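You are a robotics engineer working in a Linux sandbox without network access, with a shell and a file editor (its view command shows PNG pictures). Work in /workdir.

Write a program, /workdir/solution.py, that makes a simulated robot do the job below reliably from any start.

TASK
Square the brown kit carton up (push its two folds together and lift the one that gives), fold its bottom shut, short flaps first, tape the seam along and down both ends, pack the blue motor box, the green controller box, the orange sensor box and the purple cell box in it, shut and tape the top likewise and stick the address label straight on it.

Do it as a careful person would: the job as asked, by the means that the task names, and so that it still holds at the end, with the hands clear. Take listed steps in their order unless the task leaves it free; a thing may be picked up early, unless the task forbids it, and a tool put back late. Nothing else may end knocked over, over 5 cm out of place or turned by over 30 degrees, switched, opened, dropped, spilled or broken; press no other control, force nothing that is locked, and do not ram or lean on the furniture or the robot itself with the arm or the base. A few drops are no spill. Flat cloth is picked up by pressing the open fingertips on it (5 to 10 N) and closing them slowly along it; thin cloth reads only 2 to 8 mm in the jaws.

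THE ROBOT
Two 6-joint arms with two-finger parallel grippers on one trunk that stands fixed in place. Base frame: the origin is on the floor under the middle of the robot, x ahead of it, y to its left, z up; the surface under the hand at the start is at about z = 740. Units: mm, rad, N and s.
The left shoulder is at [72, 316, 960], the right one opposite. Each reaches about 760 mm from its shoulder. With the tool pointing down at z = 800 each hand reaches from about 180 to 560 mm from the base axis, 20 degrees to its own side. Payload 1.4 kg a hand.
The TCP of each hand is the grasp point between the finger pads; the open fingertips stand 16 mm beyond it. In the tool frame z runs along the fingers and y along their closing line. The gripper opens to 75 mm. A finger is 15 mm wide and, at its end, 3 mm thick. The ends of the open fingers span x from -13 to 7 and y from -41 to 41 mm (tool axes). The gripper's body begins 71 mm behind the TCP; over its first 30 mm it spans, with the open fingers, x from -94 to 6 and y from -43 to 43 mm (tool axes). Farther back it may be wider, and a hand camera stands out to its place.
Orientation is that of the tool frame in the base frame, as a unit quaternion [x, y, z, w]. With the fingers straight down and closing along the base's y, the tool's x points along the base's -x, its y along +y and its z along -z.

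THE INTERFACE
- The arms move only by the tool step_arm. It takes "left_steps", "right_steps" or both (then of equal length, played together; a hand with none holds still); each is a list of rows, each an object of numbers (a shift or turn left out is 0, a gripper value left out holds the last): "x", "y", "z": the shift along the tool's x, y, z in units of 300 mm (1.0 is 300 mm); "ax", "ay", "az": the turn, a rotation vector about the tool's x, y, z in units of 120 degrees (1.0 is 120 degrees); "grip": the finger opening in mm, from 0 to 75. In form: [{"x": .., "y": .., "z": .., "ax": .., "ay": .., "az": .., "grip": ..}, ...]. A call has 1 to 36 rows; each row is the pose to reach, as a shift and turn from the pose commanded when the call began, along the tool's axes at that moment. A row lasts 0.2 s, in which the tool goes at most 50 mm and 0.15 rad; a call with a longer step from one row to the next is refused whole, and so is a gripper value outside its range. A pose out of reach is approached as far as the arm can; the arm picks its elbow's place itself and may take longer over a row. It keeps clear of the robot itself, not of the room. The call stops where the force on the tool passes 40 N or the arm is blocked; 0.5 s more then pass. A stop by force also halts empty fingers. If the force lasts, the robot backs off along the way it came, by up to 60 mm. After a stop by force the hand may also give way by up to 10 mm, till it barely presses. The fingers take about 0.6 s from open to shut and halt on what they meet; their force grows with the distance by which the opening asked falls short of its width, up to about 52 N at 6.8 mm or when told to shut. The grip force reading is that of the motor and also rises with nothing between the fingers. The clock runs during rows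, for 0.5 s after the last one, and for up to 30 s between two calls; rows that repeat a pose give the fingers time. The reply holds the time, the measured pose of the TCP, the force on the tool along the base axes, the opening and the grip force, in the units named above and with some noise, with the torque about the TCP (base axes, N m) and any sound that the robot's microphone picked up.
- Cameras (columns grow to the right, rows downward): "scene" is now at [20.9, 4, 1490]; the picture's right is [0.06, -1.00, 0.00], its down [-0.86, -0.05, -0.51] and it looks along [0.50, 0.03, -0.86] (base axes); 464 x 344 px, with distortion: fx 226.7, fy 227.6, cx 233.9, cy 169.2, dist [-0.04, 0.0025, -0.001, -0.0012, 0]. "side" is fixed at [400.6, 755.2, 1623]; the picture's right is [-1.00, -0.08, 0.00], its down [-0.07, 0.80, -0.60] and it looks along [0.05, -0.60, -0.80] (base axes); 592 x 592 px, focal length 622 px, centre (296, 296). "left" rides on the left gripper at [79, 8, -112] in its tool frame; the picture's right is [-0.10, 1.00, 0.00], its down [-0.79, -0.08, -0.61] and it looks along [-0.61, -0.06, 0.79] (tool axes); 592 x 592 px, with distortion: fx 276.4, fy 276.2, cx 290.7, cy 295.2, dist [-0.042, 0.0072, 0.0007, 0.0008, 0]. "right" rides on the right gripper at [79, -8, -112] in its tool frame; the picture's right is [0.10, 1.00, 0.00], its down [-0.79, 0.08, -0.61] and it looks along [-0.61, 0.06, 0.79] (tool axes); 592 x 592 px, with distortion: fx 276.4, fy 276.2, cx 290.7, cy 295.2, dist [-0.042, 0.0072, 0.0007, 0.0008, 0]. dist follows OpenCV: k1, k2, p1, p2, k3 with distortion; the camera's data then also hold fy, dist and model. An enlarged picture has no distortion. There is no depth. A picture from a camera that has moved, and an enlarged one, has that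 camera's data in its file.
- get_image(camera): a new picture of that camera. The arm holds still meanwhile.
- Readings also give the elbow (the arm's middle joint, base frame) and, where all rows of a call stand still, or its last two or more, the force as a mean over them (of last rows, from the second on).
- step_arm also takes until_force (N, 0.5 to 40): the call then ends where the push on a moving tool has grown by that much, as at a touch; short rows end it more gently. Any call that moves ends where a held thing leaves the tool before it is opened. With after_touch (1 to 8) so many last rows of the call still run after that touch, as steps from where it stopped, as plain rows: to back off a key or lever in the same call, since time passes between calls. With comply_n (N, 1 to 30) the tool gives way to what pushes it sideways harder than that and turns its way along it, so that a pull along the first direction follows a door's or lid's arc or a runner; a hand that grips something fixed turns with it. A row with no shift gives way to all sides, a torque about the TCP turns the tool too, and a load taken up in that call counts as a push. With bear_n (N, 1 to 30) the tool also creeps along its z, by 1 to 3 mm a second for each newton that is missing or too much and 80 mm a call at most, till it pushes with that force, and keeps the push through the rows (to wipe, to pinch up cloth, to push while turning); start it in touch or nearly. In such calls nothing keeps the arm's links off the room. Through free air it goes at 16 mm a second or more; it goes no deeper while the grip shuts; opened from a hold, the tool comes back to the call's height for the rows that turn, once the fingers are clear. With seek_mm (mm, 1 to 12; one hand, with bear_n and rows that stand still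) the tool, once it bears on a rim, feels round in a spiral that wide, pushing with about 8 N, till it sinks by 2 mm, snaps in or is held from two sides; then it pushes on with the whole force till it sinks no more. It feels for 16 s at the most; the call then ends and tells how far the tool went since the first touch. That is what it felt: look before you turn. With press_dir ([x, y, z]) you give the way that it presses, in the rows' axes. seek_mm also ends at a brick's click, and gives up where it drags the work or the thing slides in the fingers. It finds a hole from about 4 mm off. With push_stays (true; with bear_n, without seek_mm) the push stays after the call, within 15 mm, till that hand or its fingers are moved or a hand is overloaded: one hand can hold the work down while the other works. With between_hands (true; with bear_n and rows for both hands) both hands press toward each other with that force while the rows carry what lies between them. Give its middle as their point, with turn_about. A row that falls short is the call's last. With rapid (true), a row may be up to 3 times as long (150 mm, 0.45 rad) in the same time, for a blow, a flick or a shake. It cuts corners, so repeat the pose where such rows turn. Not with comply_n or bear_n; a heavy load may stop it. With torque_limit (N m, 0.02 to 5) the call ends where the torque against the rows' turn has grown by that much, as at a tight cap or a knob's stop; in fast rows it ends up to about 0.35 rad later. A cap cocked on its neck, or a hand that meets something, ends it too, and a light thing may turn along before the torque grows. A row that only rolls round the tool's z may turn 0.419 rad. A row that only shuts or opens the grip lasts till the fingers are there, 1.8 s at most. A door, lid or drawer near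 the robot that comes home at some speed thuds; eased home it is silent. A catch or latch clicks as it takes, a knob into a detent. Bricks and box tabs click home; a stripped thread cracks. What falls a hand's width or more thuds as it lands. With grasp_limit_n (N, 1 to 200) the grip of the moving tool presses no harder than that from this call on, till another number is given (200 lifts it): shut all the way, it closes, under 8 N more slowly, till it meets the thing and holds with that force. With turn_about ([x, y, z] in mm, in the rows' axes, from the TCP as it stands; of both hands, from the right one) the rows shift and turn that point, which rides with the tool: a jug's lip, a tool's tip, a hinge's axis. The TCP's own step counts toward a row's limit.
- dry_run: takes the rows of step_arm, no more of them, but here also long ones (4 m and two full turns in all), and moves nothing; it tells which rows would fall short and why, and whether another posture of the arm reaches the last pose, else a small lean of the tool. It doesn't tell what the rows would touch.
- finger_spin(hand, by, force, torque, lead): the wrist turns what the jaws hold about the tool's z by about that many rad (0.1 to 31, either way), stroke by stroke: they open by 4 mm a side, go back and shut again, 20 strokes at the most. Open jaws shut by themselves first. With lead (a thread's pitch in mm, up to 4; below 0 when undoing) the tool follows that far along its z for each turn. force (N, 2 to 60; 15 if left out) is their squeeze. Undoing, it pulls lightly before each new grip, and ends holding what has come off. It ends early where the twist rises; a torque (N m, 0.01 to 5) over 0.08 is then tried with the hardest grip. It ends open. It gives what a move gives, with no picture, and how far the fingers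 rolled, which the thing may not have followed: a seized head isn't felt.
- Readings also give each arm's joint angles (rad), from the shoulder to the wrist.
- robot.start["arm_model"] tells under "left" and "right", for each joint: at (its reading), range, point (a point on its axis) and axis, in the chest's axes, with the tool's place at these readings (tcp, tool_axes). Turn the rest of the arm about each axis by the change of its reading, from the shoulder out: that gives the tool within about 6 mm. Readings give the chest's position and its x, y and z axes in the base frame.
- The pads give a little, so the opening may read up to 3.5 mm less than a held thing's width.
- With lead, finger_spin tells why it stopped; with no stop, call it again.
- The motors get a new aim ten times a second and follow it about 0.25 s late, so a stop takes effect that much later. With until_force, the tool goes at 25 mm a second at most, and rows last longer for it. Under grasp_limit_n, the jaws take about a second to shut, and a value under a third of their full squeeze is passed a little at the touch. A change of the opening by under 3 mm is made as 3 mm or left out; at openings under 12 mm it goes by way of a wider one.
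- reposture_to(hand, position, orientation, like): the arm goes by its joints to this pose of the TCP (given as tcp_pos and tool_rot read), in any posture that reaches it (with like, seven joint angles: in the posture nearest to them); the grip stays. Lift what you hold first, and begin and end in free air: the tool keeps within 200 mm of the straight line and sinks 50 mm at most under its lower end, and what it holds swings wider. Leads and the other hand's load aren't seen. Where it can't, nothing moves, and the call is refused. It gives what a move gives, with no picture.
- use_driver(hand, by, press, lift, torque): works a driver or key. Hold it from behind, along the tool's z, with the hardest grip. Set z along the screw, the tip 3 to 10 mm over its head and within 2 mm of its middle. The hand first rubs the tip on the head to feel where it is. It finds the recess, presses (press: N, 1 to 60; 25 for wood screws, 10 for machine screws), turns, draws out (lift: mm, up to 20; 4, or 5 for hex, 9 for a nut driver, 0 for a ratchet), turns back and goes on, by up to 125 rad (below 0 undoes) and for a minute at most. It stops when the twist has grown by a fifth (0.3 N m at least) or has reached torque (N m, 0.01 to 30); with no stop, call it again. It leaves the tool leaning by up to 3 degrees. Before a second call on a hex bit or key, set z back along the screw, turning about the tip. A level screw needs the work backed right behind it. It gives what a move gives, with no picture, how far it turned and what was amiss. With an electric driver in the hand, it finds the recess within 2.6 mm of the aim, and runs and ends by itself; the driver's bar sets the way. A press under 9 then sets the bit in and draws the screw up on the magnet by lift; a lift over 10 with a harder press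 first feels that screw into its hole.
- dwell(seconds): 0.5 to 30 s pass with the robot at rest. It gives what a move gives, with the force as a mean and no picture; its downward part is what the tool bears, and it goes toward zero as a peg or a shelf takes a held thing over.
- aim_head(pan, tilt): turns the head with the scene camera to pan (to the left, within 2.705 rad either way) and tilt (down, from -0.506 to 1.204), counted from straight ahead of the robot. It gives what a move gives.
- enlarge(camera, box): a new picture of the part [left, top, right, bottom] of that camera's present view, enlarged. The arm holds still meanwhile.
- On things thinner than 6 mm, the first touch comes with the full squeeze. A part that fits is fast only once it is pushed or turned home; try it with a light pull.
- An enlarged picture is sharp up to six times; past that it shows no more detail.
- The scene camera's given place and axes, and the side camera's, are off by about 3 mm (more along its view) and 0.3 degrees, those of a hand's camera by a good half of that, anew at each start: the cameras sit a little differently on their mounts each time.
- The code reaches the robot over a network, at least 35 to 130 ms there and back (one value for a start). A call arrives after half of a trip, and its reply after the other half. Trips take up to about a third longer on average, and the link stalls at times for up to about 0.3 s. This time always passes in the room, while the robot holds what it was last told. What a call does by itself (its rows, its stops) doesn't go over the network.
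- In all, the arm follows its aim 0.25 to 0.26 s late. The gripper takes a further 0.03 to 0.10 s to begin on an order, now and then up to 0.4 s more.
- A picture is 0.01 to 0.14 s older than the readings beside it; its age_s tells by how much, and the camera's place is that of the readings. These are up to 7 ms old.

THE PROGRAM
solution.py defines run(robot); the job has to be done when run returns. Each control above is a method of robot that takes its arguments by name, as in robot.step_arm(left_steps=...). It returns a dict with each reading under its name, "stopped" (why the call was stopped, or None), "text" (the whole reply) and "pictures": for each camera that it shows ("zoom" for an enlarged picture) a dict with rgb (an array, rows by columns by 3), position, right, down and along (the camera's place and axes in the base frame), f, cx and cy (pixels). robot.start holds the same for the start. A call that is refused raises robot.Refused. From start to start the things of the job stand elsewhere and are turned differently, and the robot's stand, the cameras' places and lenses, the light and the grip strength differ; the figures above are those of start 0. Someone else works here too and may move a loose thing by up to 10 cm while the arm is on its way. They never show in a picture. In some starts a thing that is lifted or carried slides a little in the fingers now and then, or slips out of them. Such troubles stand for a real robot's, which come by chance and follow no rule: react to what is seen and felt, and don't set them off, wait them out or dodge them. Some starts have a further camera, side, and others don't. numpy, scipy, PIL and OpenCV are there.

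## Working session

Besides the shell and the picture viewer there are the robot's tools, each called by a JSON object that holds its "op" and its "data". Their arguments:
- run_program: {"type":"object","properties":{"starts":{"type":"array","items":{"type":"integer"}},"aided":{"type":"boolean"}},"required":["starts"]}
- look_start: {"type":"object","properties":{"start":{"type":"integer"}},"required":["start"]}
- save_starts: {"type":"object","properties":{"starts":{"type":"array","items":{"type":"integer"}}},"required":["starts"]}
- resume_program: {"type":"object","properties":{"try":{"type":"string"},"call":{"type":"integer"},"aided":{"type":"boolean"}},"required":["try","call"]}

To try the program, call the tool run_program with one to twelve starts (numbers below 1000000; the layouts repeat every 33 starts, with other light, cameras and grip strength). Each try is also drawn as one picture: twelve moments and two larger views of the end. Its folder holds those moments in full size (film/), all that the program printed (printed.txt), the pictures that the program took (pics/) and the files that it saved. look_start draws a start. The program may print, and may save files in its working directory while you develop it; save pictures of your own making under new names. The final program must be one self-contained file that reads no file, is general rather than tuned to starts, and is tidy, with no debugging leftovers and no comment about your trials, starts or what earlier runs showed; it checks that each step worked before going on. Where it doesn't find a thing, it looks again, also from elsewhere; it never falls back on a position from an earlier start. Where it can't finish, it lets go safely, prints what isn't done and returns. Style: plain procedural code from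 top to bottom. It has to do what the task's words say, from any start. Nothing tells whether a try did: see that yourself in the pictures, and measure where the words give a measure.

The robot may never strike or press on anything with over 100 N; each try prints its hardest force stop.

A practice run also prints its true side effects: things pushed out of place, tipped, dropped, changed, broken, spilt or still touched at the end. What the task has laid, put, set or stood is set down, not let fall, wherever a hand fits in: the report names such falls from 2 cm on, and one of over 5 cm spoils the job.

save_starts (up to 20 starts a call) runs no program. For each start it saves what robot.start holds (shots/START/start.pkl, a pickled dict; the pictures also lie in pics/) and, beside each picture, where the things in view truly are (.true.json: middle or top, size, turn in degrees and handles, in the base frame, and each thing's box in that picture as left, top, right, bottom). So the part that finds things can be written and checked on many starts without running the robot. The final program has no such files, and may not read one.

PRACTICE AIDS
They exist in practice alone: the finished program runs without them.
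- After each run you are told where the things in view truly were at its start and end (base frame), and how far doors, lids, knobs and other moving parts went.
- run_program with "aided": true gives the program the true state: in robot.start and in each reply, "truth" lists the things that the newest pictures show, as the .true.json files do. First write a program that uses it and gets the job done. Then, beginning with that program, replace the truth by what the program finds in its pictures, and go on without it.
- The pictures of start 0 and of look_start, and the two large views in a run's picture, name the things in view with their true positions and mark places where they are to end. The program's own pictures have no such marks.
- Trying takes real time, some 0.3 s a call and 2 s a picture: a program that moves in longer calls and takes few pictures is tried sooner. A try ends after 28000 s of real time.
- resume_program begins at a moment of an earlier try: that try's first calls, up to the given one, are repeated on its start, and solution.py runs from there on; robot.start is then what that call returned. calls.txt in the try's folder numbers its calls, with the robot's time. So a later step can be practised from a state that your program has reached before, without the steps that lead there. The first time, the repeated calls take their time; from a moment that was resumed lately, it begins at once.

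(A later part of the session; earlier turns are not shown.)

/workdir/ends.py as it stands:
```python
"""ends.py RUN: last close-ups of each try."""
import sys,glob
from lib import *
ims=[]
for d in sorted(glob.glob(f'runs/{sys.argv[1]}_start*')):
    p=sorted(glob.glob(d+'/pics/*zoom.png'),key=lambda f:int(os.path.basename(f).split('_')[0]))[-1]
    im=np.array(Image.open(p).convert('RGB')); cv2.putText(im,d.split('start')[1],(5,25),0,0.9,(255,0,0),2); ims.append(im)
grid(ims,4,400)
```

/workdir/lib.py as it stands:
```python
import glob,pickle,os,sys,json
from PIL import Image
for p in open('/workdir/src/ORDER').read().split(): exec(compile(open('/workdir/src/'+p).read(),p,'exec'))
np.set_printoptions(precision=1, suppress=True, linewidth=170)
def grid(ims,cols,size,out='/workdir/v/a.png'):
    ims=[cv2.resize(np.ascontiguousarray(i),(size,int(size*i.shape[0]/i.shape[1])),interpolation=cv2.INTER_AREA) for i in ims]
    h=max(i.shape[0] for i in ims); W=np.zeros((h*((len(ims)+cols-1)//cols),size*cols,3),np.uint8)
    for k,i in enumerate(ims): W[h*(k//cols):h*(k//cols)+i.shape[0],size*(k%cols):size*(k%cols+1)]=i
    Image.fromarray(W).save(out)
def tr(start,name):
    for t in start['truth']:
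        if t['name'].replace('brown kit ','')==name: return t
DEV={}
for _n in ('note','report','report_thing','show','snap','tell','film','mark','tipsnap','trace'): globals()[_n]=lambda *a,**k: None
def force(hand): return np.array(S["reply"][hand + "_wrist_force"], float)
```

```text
truly, at the start (base frame, mm): brown kit carton middle [335.0, 61.0, 742.0], turned -103.0 degrees; blue motor box middle [249.0, 274.0, 762.0], turned 93.0 degrees; brown kit carton inside top [291.0, 71.0, 818.0], turned -103.0 degrees; green controller box middle [252.0, 374.0, 759.0], turned 86.0 degrees; orange sensor box middle [357.0, 274.0, 760.0], turned 84.0 degrees; purple cell box middle [359.0, 374.0, 759.0], turned 95.0 degrees; address label middle [460.0, -459.0, 815.0], turned -88.0 degrees; brown kit carton back bottom flap middle [215.0, -66.0, 751.0], turned to 0.0 degrees (shut 90.0, open 0.0); brown kit carton back wall middle [302.0, -85.0, 751.0], turned to 178.0 degrees (shut 90.0, open 0.0); brown kit carton front bottom flap middle [248.0, 81.0, 742.0], turned to 0.0 degrees (shut 90.0, open 0.0); brown kit carton left bottom flap middle [260.0, 114.0, 748.0], turned to 0.0 degrees (shut 90.0, open 0.0); brown kit carton left wall middle [342.0, 95.0, 748.0], turned to 2.0 degrees (shut 90.0, open 0.0); brown kit carton right bottom flap middle [211.0, -101.0, 744.0], turned to -0.0 degrees (shut 90.0, open 0.0); brown kit carton right wall middle [294.0, -120.0, 744.0], turned to 2.0 degrees (shut 90.0, open 0.0); brown kit carton back top flap middle [388.0, -105.0, 751.0], turned to 0.0 degrees (shut 90.0, open 0.0); brown kit carton front top flap middle [421.0, 42.0, 742.0], turned to 0.0 degrees (shut 90.0, open 0.0)
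truly, at the end (base frame, mm): brown kit carton middle [412.0, 102.0, 792.0], turned 25.0 degrees; blue motor box middle [473.0, 96.0, 761.0], turned -66.0 degrees; brown kit carton inside top [444.0, 33.0, 748.0], turned 25.0 degrees; green controller box middle [382.0, 46.0, 758.0], turned -55.0 degrees; orange sensor box middle [493.0, 34.0, 759.0], turned -65.0 degrees; purple cell box middle [428.0, 0.0, 758.0], turned -64.0 degrees; address label middle [455.0, 8.0, 845.0], turned -66.0 degrees; order board middle [307.0, 324.0, 744.0], turned 90.0 degrees; label feeder middle [487.0, -458.0, 777.0], turned -87.0 degrees; red tape gun middle [399.0, -304.0, 769.0], turned 5.0 degrees
truly, parts that move: brown kit carton back bottom flap turns from 90 (shut) to 0 (open) degrees: 0 at the start, -1.8 to 90.5 on the way, 90 at the end; brown kit carton back wall turns from 90 (shut) to 0 (open) degrees: 178 at the start, 45 to 178 on the way, 92.6 at the end; brown kit carton front bottom flap turns from 90 (shut) to 0 (open) degrees: 0 at the start, -1.6 to 90.5 on the way, 90 at the end; brown kit carton left bottom flap turns from 90 (shut) to 0 (open) degrees: 0 at the start, 0 to 156.8 on the way, 89.7 at the end; brown kit carton left wall turns from 90 (shut) to 0 (open) degrees: 2 at the start, 2 to 135 on the way, 87.4 at the end; brown kit carton right bottom flap turns from 90 (shut) to 0 (open) degrees: -0 at the start, -0 to 157.2 on the way, 89.7 at the end; brown kit carton right wall turns from 90 (shut) to 0 (open) degrees: 2 at the start, 2 to 135 on the way, 87.4 at the end; brown kit carton back top flap turns from 90 (shut) to 0 (open) degrees: 0 at the start, -0.4 to 90.4 on the way, 90.3 at the end
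The carton is packed, taped and labelled.

start 374: the program ran to its end; ended at 755 s after 437 calls; force stops 0; side effects: none; picture: runs/110_start374/film.png
truly, at the start (base frame, mm): brown kit carton middle [468.0, 58.0, 742.0], turned -101.0 degrees; blue motor box middle [394.0, 388.0, 762.0], turned 57.0 degrees; brown kit carton inside top [424.0, 67.0, 818.0], turned -101.0 degrees; green controller box middle [455.0, 467.0, 759.0], turned 50.0 degrees; orange sensor box middle [481.0, 324.0, 760.0], turned 48.0 degrees; purple cell box middle [541.0, 404.0, 759.0], turned 59.0 degrees; address label middle [618.0, -387.0, 815.0], turned -93.0 degrees; brown kit carton back bottom flap middle [351.0, -71.0, 751.0], turned to 0.0 degrees (shut 90.0, open 0.0); brown kit carton right bottom flap middle [348.0, -106.0, 744.0], turned to -0.0 degrees (shut 90.0, open 0.0); brown kit carton front bottom flap middle [381.0, 76.0, 742.0], turned to 0.0 degrees (shut 90.0, open 0.0); brown kit carton back wall middle [438.0, -89.0, 751.0], turned to 178.0 degrees (shut 90.0, open 0.0); brown kit carton right wall middle [431.0, -123.0, 744.0], turned to 2.0 degrees (shut 90.0, open 0.0); brown kit carton left bottom flap middle [391.0, 110.0, 748.0], turned to 0.0 degrees (shut 90.0, open 0.0); brown kit carton left wall middle [475.0, 93.0, 748.0], turned to 2.0 degrees (shut 90.0, open 0.0); brown kit carton back top flap middle [525.0, -106.0, 751.0], turned to 0.0 degrees (shut 90.0, open 0.0); brown kit carton right top flap middle [515.0, -140.0, 744.0], turned to -0.0 degrees (shut 90.0, open 0.0)
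truly, at the end (base frame, mm): brown kit carton middle [421.0, 108.0, 792.0], turned 28.0 degrees; blue motor box middle [485.0, 106.0, 761.0], turned -59.0 degrees; brown kit carton inside top [456.0, 40.0, 748.0], turned 28.0 degrees; green controller box middle [403.0, 64.0, 758.0], turned -62.0 degrees; orange sensor box middle [507.0, 46.0, 759.0], turned -62.0 degrees; purple cell box middle [443.0, 10.0, 757.0], turned -62.0 degrees; address label middle [472.0, 19.0, 845.0], turned -63.0 degrees; order board middle [470.0, 394.0, 744.0], turned 54.0 degrees
truly, parts that move: brown kit carton back bottom flap turns from 90 (shut) to 0 (open) degrees: 0 at the start, 0 to 90.4 on the way, 90 at the end; brown kit carton right bottom flap turns from 90 (shut) to 0 (open) degrees: -0 at the start, -0 to 154.4 on the way, 89.7 at the end; brown kit carton front bottom flap turns from 90 (shut) to 0 (open) degrees: 0 at the start, -0.6 to 90.5 on the way, 90 at the end; brown kit carton back wall turns from 90 (shut) to 0 (open) degrees: 178 at the start, 45 to 178 on the way, 92.5 at the end; brown kit carton right wall turns from 90 (shut) to 0 (open) degrees: 2 at the start, 2 to 135 on the way, 87.5 at the end; brown kit carton left bottom flap turns from 90 (shut) to 0 (open) degrees: 0 at the start, 0 to 155.7 on the way, 89.7 at the end; brown kit carton left wall turns from 90 (shut) to 0 (open) degrees: 2 at the start, 2 to 135 on the way, 87.5 at the end; brown kit carton back top flap turns from 90 (shut) to 0 (open) degrees: 0 at the start, -0.8 to 90.4 on the way, 90.3 at the end
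The carton is packed, taped and labelled.

start 375: the program ran to its end; ended at 726 s after 441 calls; force stops 0; side effects: none; picture: runs/110_start375/film.png
truly, at the start (base frame, mm): brown kit carton middle [479.0, 34.0, 742.0], turned -90.0 degrees; blue motor box middle [431.0, 501.0, 762.0], turned -42.0 degrees; brown kit carton inside top [435.0, 34.0, 818.0], turned -90.0 degrees; green controller box middle [499.0, 429.0, 759.0], turned -49.0 degrees; orange sensor box middle [354.0, 425.0, 760.0], turned -51.0 degrees; purple cell box middle [424.0, 353.0, 759.0], turned -40.0 degrees; address label middle [529.0, -450.0, 815.0], turned -90.0 degrees; red tape gun middle [476.0, -295.0, 769.0], turned 0.0 degrees; brown kit carton left bottom flap middle [394.0, 69.0, 748.0], turned to 0.0 degrees (shut 90.0, open 0.0); label feeder middle [555.0, -450.0, 777.0], turned -90.0 degrees; brown kit carton front bottom flap middle [390.0, 34.0, 742.0], turned to 0.0 degrees (shut 90.0, open 0.0); brown kit carton left wall middle [479.0, 69.0, 748.0], turned to 2.0 degrees (shut 90.0, open 0.0); order board middle [425.0, 425.0, 744.0], turned -45.0 degrees; brown kit carton right bottom flap middle [394.0, -151.0, 744.0], turned to -0.0 degrees (shut 90.0, open 0.0); brown kit carton back bottom flap middle [390.0, -116.0, 751.0], turned to 0.0 degrees (shut 90.0, open 0.0); brown kit carton right wall middle [479.0, -151.0, 744.0], turned to 2.0 degrees (shut 90.0, open 0.0)
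truly, at the end (base frame, mm): brown kit carton middle [379.0, 86.0, 792.0], turned 29.0 degrees; blue motor box middle [447.0, 86.0, 761.0], turned 116.0 degrees; brown kit carton inside top [416.0, 19.0, 748.0], turned 29.0 degrees; green controller box middle [367.0, 43.0, 758.0], turned 120.0 degrees; orange sensor box middle [469.0, 26.0, 759.0], turned 119.0 degrees; purple cell box middle [404.0, -11.0, 757.0], turned 119.0 degrees; address label middle [428.0, -7.0, 845.0], turned -62.0 degrees; order board middle [425.0, 425.0, 744.0], turned -45.0 degrees; label feeder middle [555.0, -450.0, 777.0], turned -90.0 degrees; red tape gun middle [471.0, -295.0, 769.0], turned 0.0 degrees
truly, parts that move: brown kit carton left bottom flap turns from 90 (shut) to 0 (open) degrees: 0 at the start, 0 to 155.3 on the way, 89.7 at the end; brown kit carton front bottom flap turns from 90 (shut) to 0 (open) degrees: 0 at the start, -0.3 to 90.5 on the way, 90 at the end; brown kit carton left wall turns from 90 (shut) to 0 (open) degrees: 2 at the start, 2 to 135 on the way, 87.4 at the end; brown kit carton right bottom flap turns from 90 (shut) to 0 (open) degrees: -0 at the start, -0 to 153 on the way, 89.7 at the end; brown kit carton back bottom flap turns from 90 (shut) to 0 (open) degrees: 0 at the start, 0 to 90.4 on the way, 90 at the end; brown kit carton right wall turns from 90 (shut) to 0 (open) degrees: 2 at the start, 2 to 135 on the way, 87.4 at the end; brown kit carton back wall turns from 90 (shut) to 0 (open) degrees: 178 at the start, 45 to 178 on the way, 92.6 at the end; brown kit carton back top flap turns from 90 (shut) to 0 (open) degrees: 0 at the start, -0.2 to 90.4 on the way, 90.3 at the end
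The carton is packed, taped and labelled.

start 376: the program ran to its end; ended at 721 s after 421 calls; force stops 0; side effects: none; picture: runs/110_start376/film.png
truly, at the start (base frame, mm): brown kit carton middle [379.0, -16.0, 742.0], turned -90.0 degrees; blue motor box middle [437.0, 346.0, 762.0], turned -109.0 degrees; brown kit carton inside top [335.0, -16.0, 818.0], turned -90.0 degrees; green controller box middle [396.0, 254.0, 759.0], turned -116.0 degrees; orange sensor box middle [336.0, 386.0, 760.0], turned -118.0 degrees; purple cell box middle [297.0, 294.0, 759.0], turned -107.0 degrees; address label middle [429.0, -500.0, 815.0], turned -90.0 degrees; brown kit carton front bottom flap middle [290.0, -16.0, 742.0], turned to 0.0 degrees (shut 90.0, open 0.0); brown kit carton left bottom flap middle [294.0, 19.0, 748.0], turned to 0.0 degrees (shut 90.0, open 0.0); brown kit carton left wall middle [379.0, 19.0, 748.0], turned to 2.0 degrees (shut 90.0, open 0.0); brown kit carton back bottom flap middle [290.0, -166.0, 751.0], turned to 0.0 degrees (shut 90.0, open 0.0); order board middle [364.0, 321.0, 744.0], turned -112.0 degrees; brown kit carton back wall middle [379.0, -166.0, 751.0], turned to 178.0 degrees (shut 90.0, open 0.0); brown kit carton left top flap middle [464.0, 19.0, 748.0], turned to 0.0 degrees (shut 90.0, open 0.0); brown kit carton front top flap middle [468.0, -16.0, 742.0], turned to 0.0 degrees (shut 90.0, open 0.0); brown kit carton back top flap middle [468.0, -166.0, 751.0], turned to 0.0 degrees (shut 90.0, open 0.0)
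truly, at the end (base frame, mm): brown kit carton middle [383.0, 83.0, 792.0], turned 24.0 degrees; blue motor box middle [450.0, 80.0, 761.0], turned 113.0 degrees; brown kit carton inside top [414.0, 13.0, 748.0], turned 24.0 degrees; green controller box middle [368.0, 42.0, 758.0], turned 113.0 degrees; orange sensor box middle [470.0, 16.0, 759.0], turned 113.0 degrees; purple cell box middle [405.0, -16.0, 757.0], turned 116.0 degrees; address label middle [428.0, -11.0, 845.0], turned -67.0 degrees; label feeder middle [455.0, -500.0, 777.0], turned -90.0 degrees; red tape gun middle [376.0, -347.0, 769.0], turned 0.0 degrees; order board middle [364.0, 321.0, 744.0], turned -112.0 degrees
truly, parts that move: brown kit carton front bottom flap turns from 90 (shut) to 0 (open) degrees: 0 at the start, -0.5 to 90.5 on the way, 90 at the end; brown kit carton left bottom flap turns from 90 (shut) to 0 (open) degrees: 0 at the start, 0 to 155 on the way, 89.7 at the end; brown kit carton left wall turns from 90 (shut) to 0 (open) degrees: 2 at the start, 2 to 135 on the way, 87.5 at the end; brown kit carton back bottom flap turns from 90 (shut) to 0 (open) degrees: 0 at the start, 0 to 90.4 on the way, 90 at the end; brown kit carton back wall turns from 90 (shut) to 0 (open) degrees: 178 at the start, 45 to 178 on the way, 92.5 at the end; brown kit carton left top flap turns from 90 (shut) to 0 (open) degrees: 0 at the start, 0 to 153.7 on the way, 92.6 at the end; brown kit carton front top flap turns from 90 (shut) to 0 (open) degrees: 0 at the start, 0 to 90.4 on the way, 89.8 at the end; brown kit carton back top flap turns from 90 (shut) to 0 (open) degrees: 0 at the start, -1.2 to 90.4 on the way, 90.3 at the end
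The carton is packed, taped and labelled.

start 377: the program ran to its end; ended at 785 s after 451 calls; force stops 0; side effects: none; picture: runs/110_start377/film.png
truly, at the start (base frame, mm): brown kit carton middle [416.0, 8.0, 742.0], turned -70.0 degrees; blue motor box middle [510.0, 293.0, 762.0], turned -178.0 degrees; brown kit carton inside top [375.0, -8.0, 818.0], turned -70.0 degrees; green controller box middle [410.0, 298.0, 759.0], turned 175.0 degrees; orange sensor box middle [511.0, 401.0, 760.0], turned 173.0 degrees; purple cell box middle [412.0, 405.0, 759.0], turned -176.0 degrees; address label middle [514.0, -506.0, 815.0], turned -95.0 degrees; brown kit carton front bottom flap middle [333.0, -23.0, 742.0], turned to 0.0 degrees (shut 90.0, open 0.0); brown kit carton back bottom flap middle [385.0, -164.0, 751.0], turned to 0.0 degrees (shut 90.0, open 0.0); brown kit carton left bottom flap middle [325.0, 11.0, 748.0], turned to 0.0 degrees (shut 90.0, open 0.0); brown kit carton left wall middle [404.0, 41.0, 748.0], turned to 2.0 degrees (shut 90.0, open 0.0); brown kit carton back wall middle [468.0, -133.0, 751.0], turned to 178.0 degrees (shut 90.0, open 0.0); brown kit carton front top flap middle [500.0, 38.0, 742.0], turned to 0.0 degrees (shut 90.0, open 0.0); brown kit carton left top flap middle [484.0, 70.0, 748.0], turned to 0.0 degrees (shut 90.0, open 0.0); brown kit carton back top flap middle [552.0, -102.0, 751.0], turned to 0.0 degrees (shut 90.0, open 0.0); brown kit carton right top flap middle [560.0, -137.0, 744.0], turned to -0.0 degrees (shut 90.0, open 0.0)
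truly, at the end (base frame, mm): brown kit carton middle [444.0, -53.0, 792.0], turned -157.0 degrees; blue motor box middle [376.0, -46.0, 761.0], turned -66.0 degrees; brown kit carton inside top [413.0, 18.0, 748.0], turned -157.0 degrees; green controller box middle [458.0, -10.0, 758.0], turned -67.0 degrees; orange sensor box middle [356.0, 14.0, 759.0], turned -67.0 degrees; purple cell box middle [423.0, 47.0, 757.0], turned -65.0 degrees; address label middle [419.0, -6.0, 845.0], turned -68.0 degrees; red tape gun middle [455.0, -355.0, 769.0], turned 4.0 degrees; order board middle [461.0, 352.0, 744.0], turned 179.0 degrees; label feeder middle [539.0, -508.0, 777.0], turned -95.0 degrees
truly, parts that move: brown kit carton front bottom flap turns from 90 (shut) to 0 (open) degrees: 0 at the start, -0.5 to 90.4 on the way, 90 at the end; brown kit carton back bottom flap turns from 90 (shut) to 0 (open) degrees: 0 at the start, 0 to 90.4 on the way, 90 at the end; brown kit carton left bottom flap turns from 90 (shut) to 0 (open) degrees: 0 at the start, 0 to 152.6 on the way, 89.7 at the end; brown kit carton left wall turns from 90 (shut) to 0 (open) degrees: 2 at the start, 2 to 135 on the way, 87.4 at the end; brown kit carton back wall turns from 90 (shut) to 0 (open) degrees: 178 at the start, 45 to 178 on the way, 92.6 at the end; brown kit carton front top flap turns from 90 (shut) to 0 (open) degrees: 0 at the start, -0.5 to 90.4 on the way, 90.4 at the end; brown kit carton left top flap turns from 90 (shut) to 0 (open) degrees: 0 at the start, 0 to 155.5 on the way, 94.2 at the end; brown kit carton back top flap turns from 90 (shut) to 0 (open) degrees: 0 at the start, -1 to 90.4 on the way, 90.3 at the end
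The carton is packed, taped and labelled.
```

```bash
cd /workdir && (timeout 550 python3 t4.py 110 2>&1 | tail -3 | cut -c1-160); cp v/a.png v/seams110.png; python3 ends.py 110 && cp v/a.png v/ends110.png
```

```text
24
```

View /workdir/v/seams110.png

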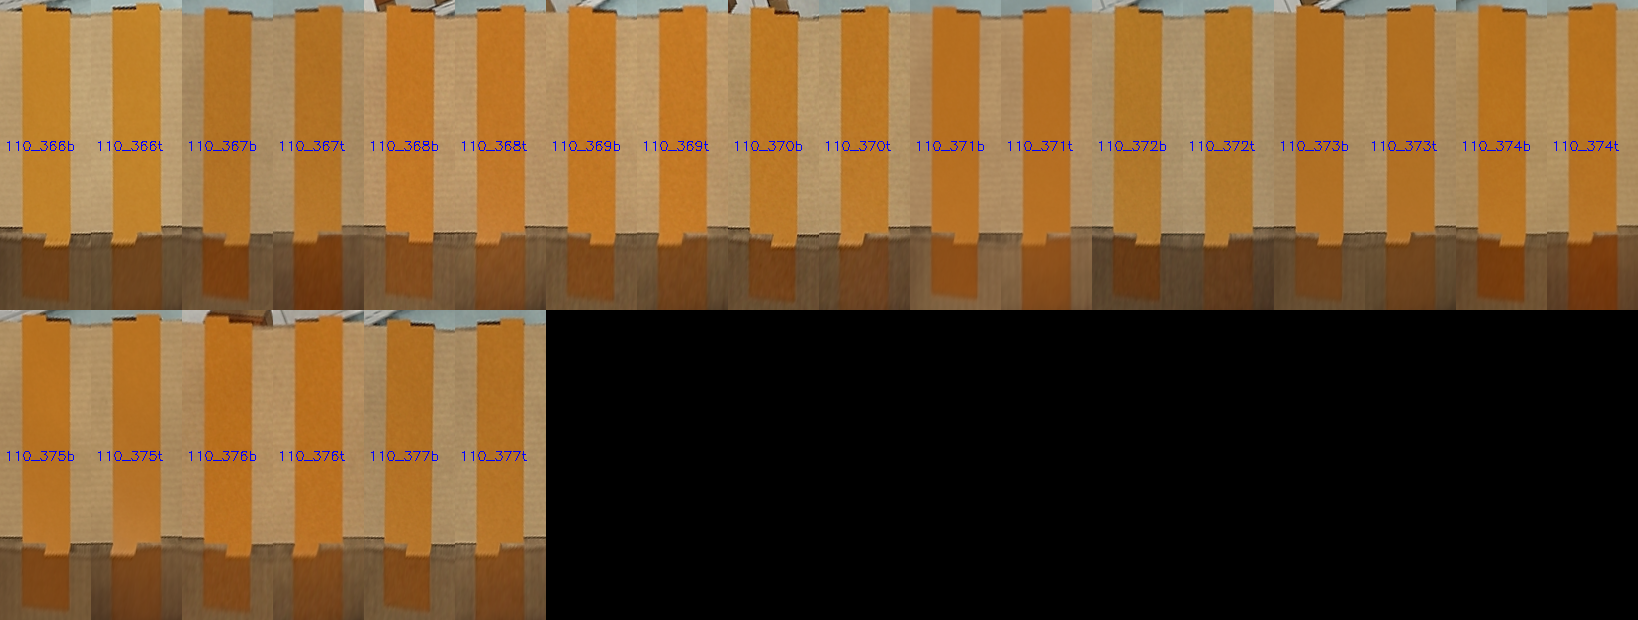

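View /workdir/v/ends110.png

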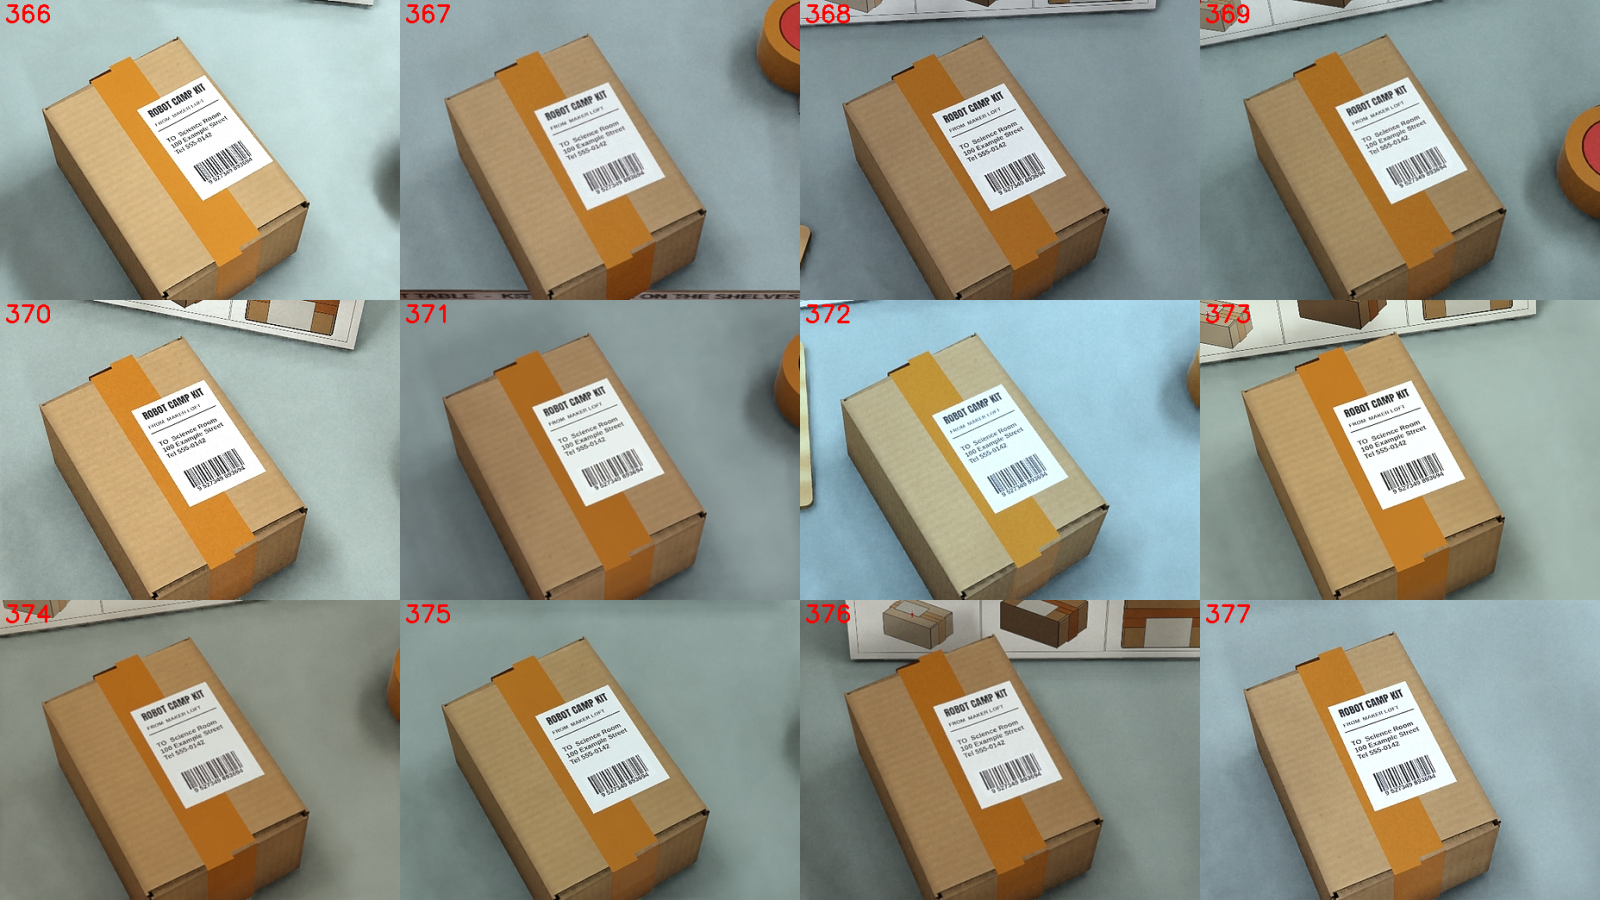

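```bash
cd /workdir && cmp solution.py solution_run109.py && echo same && grep -n -E "^(import|from) " solution.py && grep -n -i -E "trial|debug|todo|earlier|practice|truth|\bruns?\b|open\(|np\.(load|save)|imread|imwrite|sleep" solution.py | cut -c1-170; grep -n "#" solution.py | cut -c1-130 | head -30
```

```text
same
7:import itertools
8:import math
9:import numpy as np
10:import cv2
11:from scipy.spatial.transform import Rotation
838:                for trial in (x + d, x - d):
839:                    value = score(trial)
841:                        x, best = trial, value
2268:def run(robot):
24:# ---------------------------------------------------------------- geometry
93:# ---------------------------------------------------------------- kinematics
210:# ---------------------------------------------------------------- moving
324:# ---------------------------------------------------------------- keeping clear
420:# ---------------------------------------------------------------- cameras
522:# ---------------------------------------------------------------- fitting models to pictures
626:# ---------------------------------------------------------------- the carton
648:# ---------------------------------------------------------------- learning where the hands truly are
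773:# ---------------------------------------------------------------- finding the squared carton
953:# ---------------------------------------------------------------- finding the other things
1149:# ---------------------------------------------------------------- sliding the carton with the fingertips
1241:# ---------------------------------------------------------------- squaring the carton up
1353:# ---------------------------------------------------------------- turning the carton over
1527:# ---------------------------------------------------------------- folding flaps
1682:# ---------------------------------------------------------------- the tape gun
1805:# ---------------------------------------------------------------- taping
1961:# ---------------------------------------------------------------- packing
1963:# Two ways to fill the carton. For each box: where it goes along the carton (toward the hand's camera), in which row (1: away
1964:# the robot), how far from its middle it is held, and how far the hand leans away from its camera.
2108:# ---------------------------------------------------------------- the label
2227:# ---------------------------------------------------------------- the job
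```

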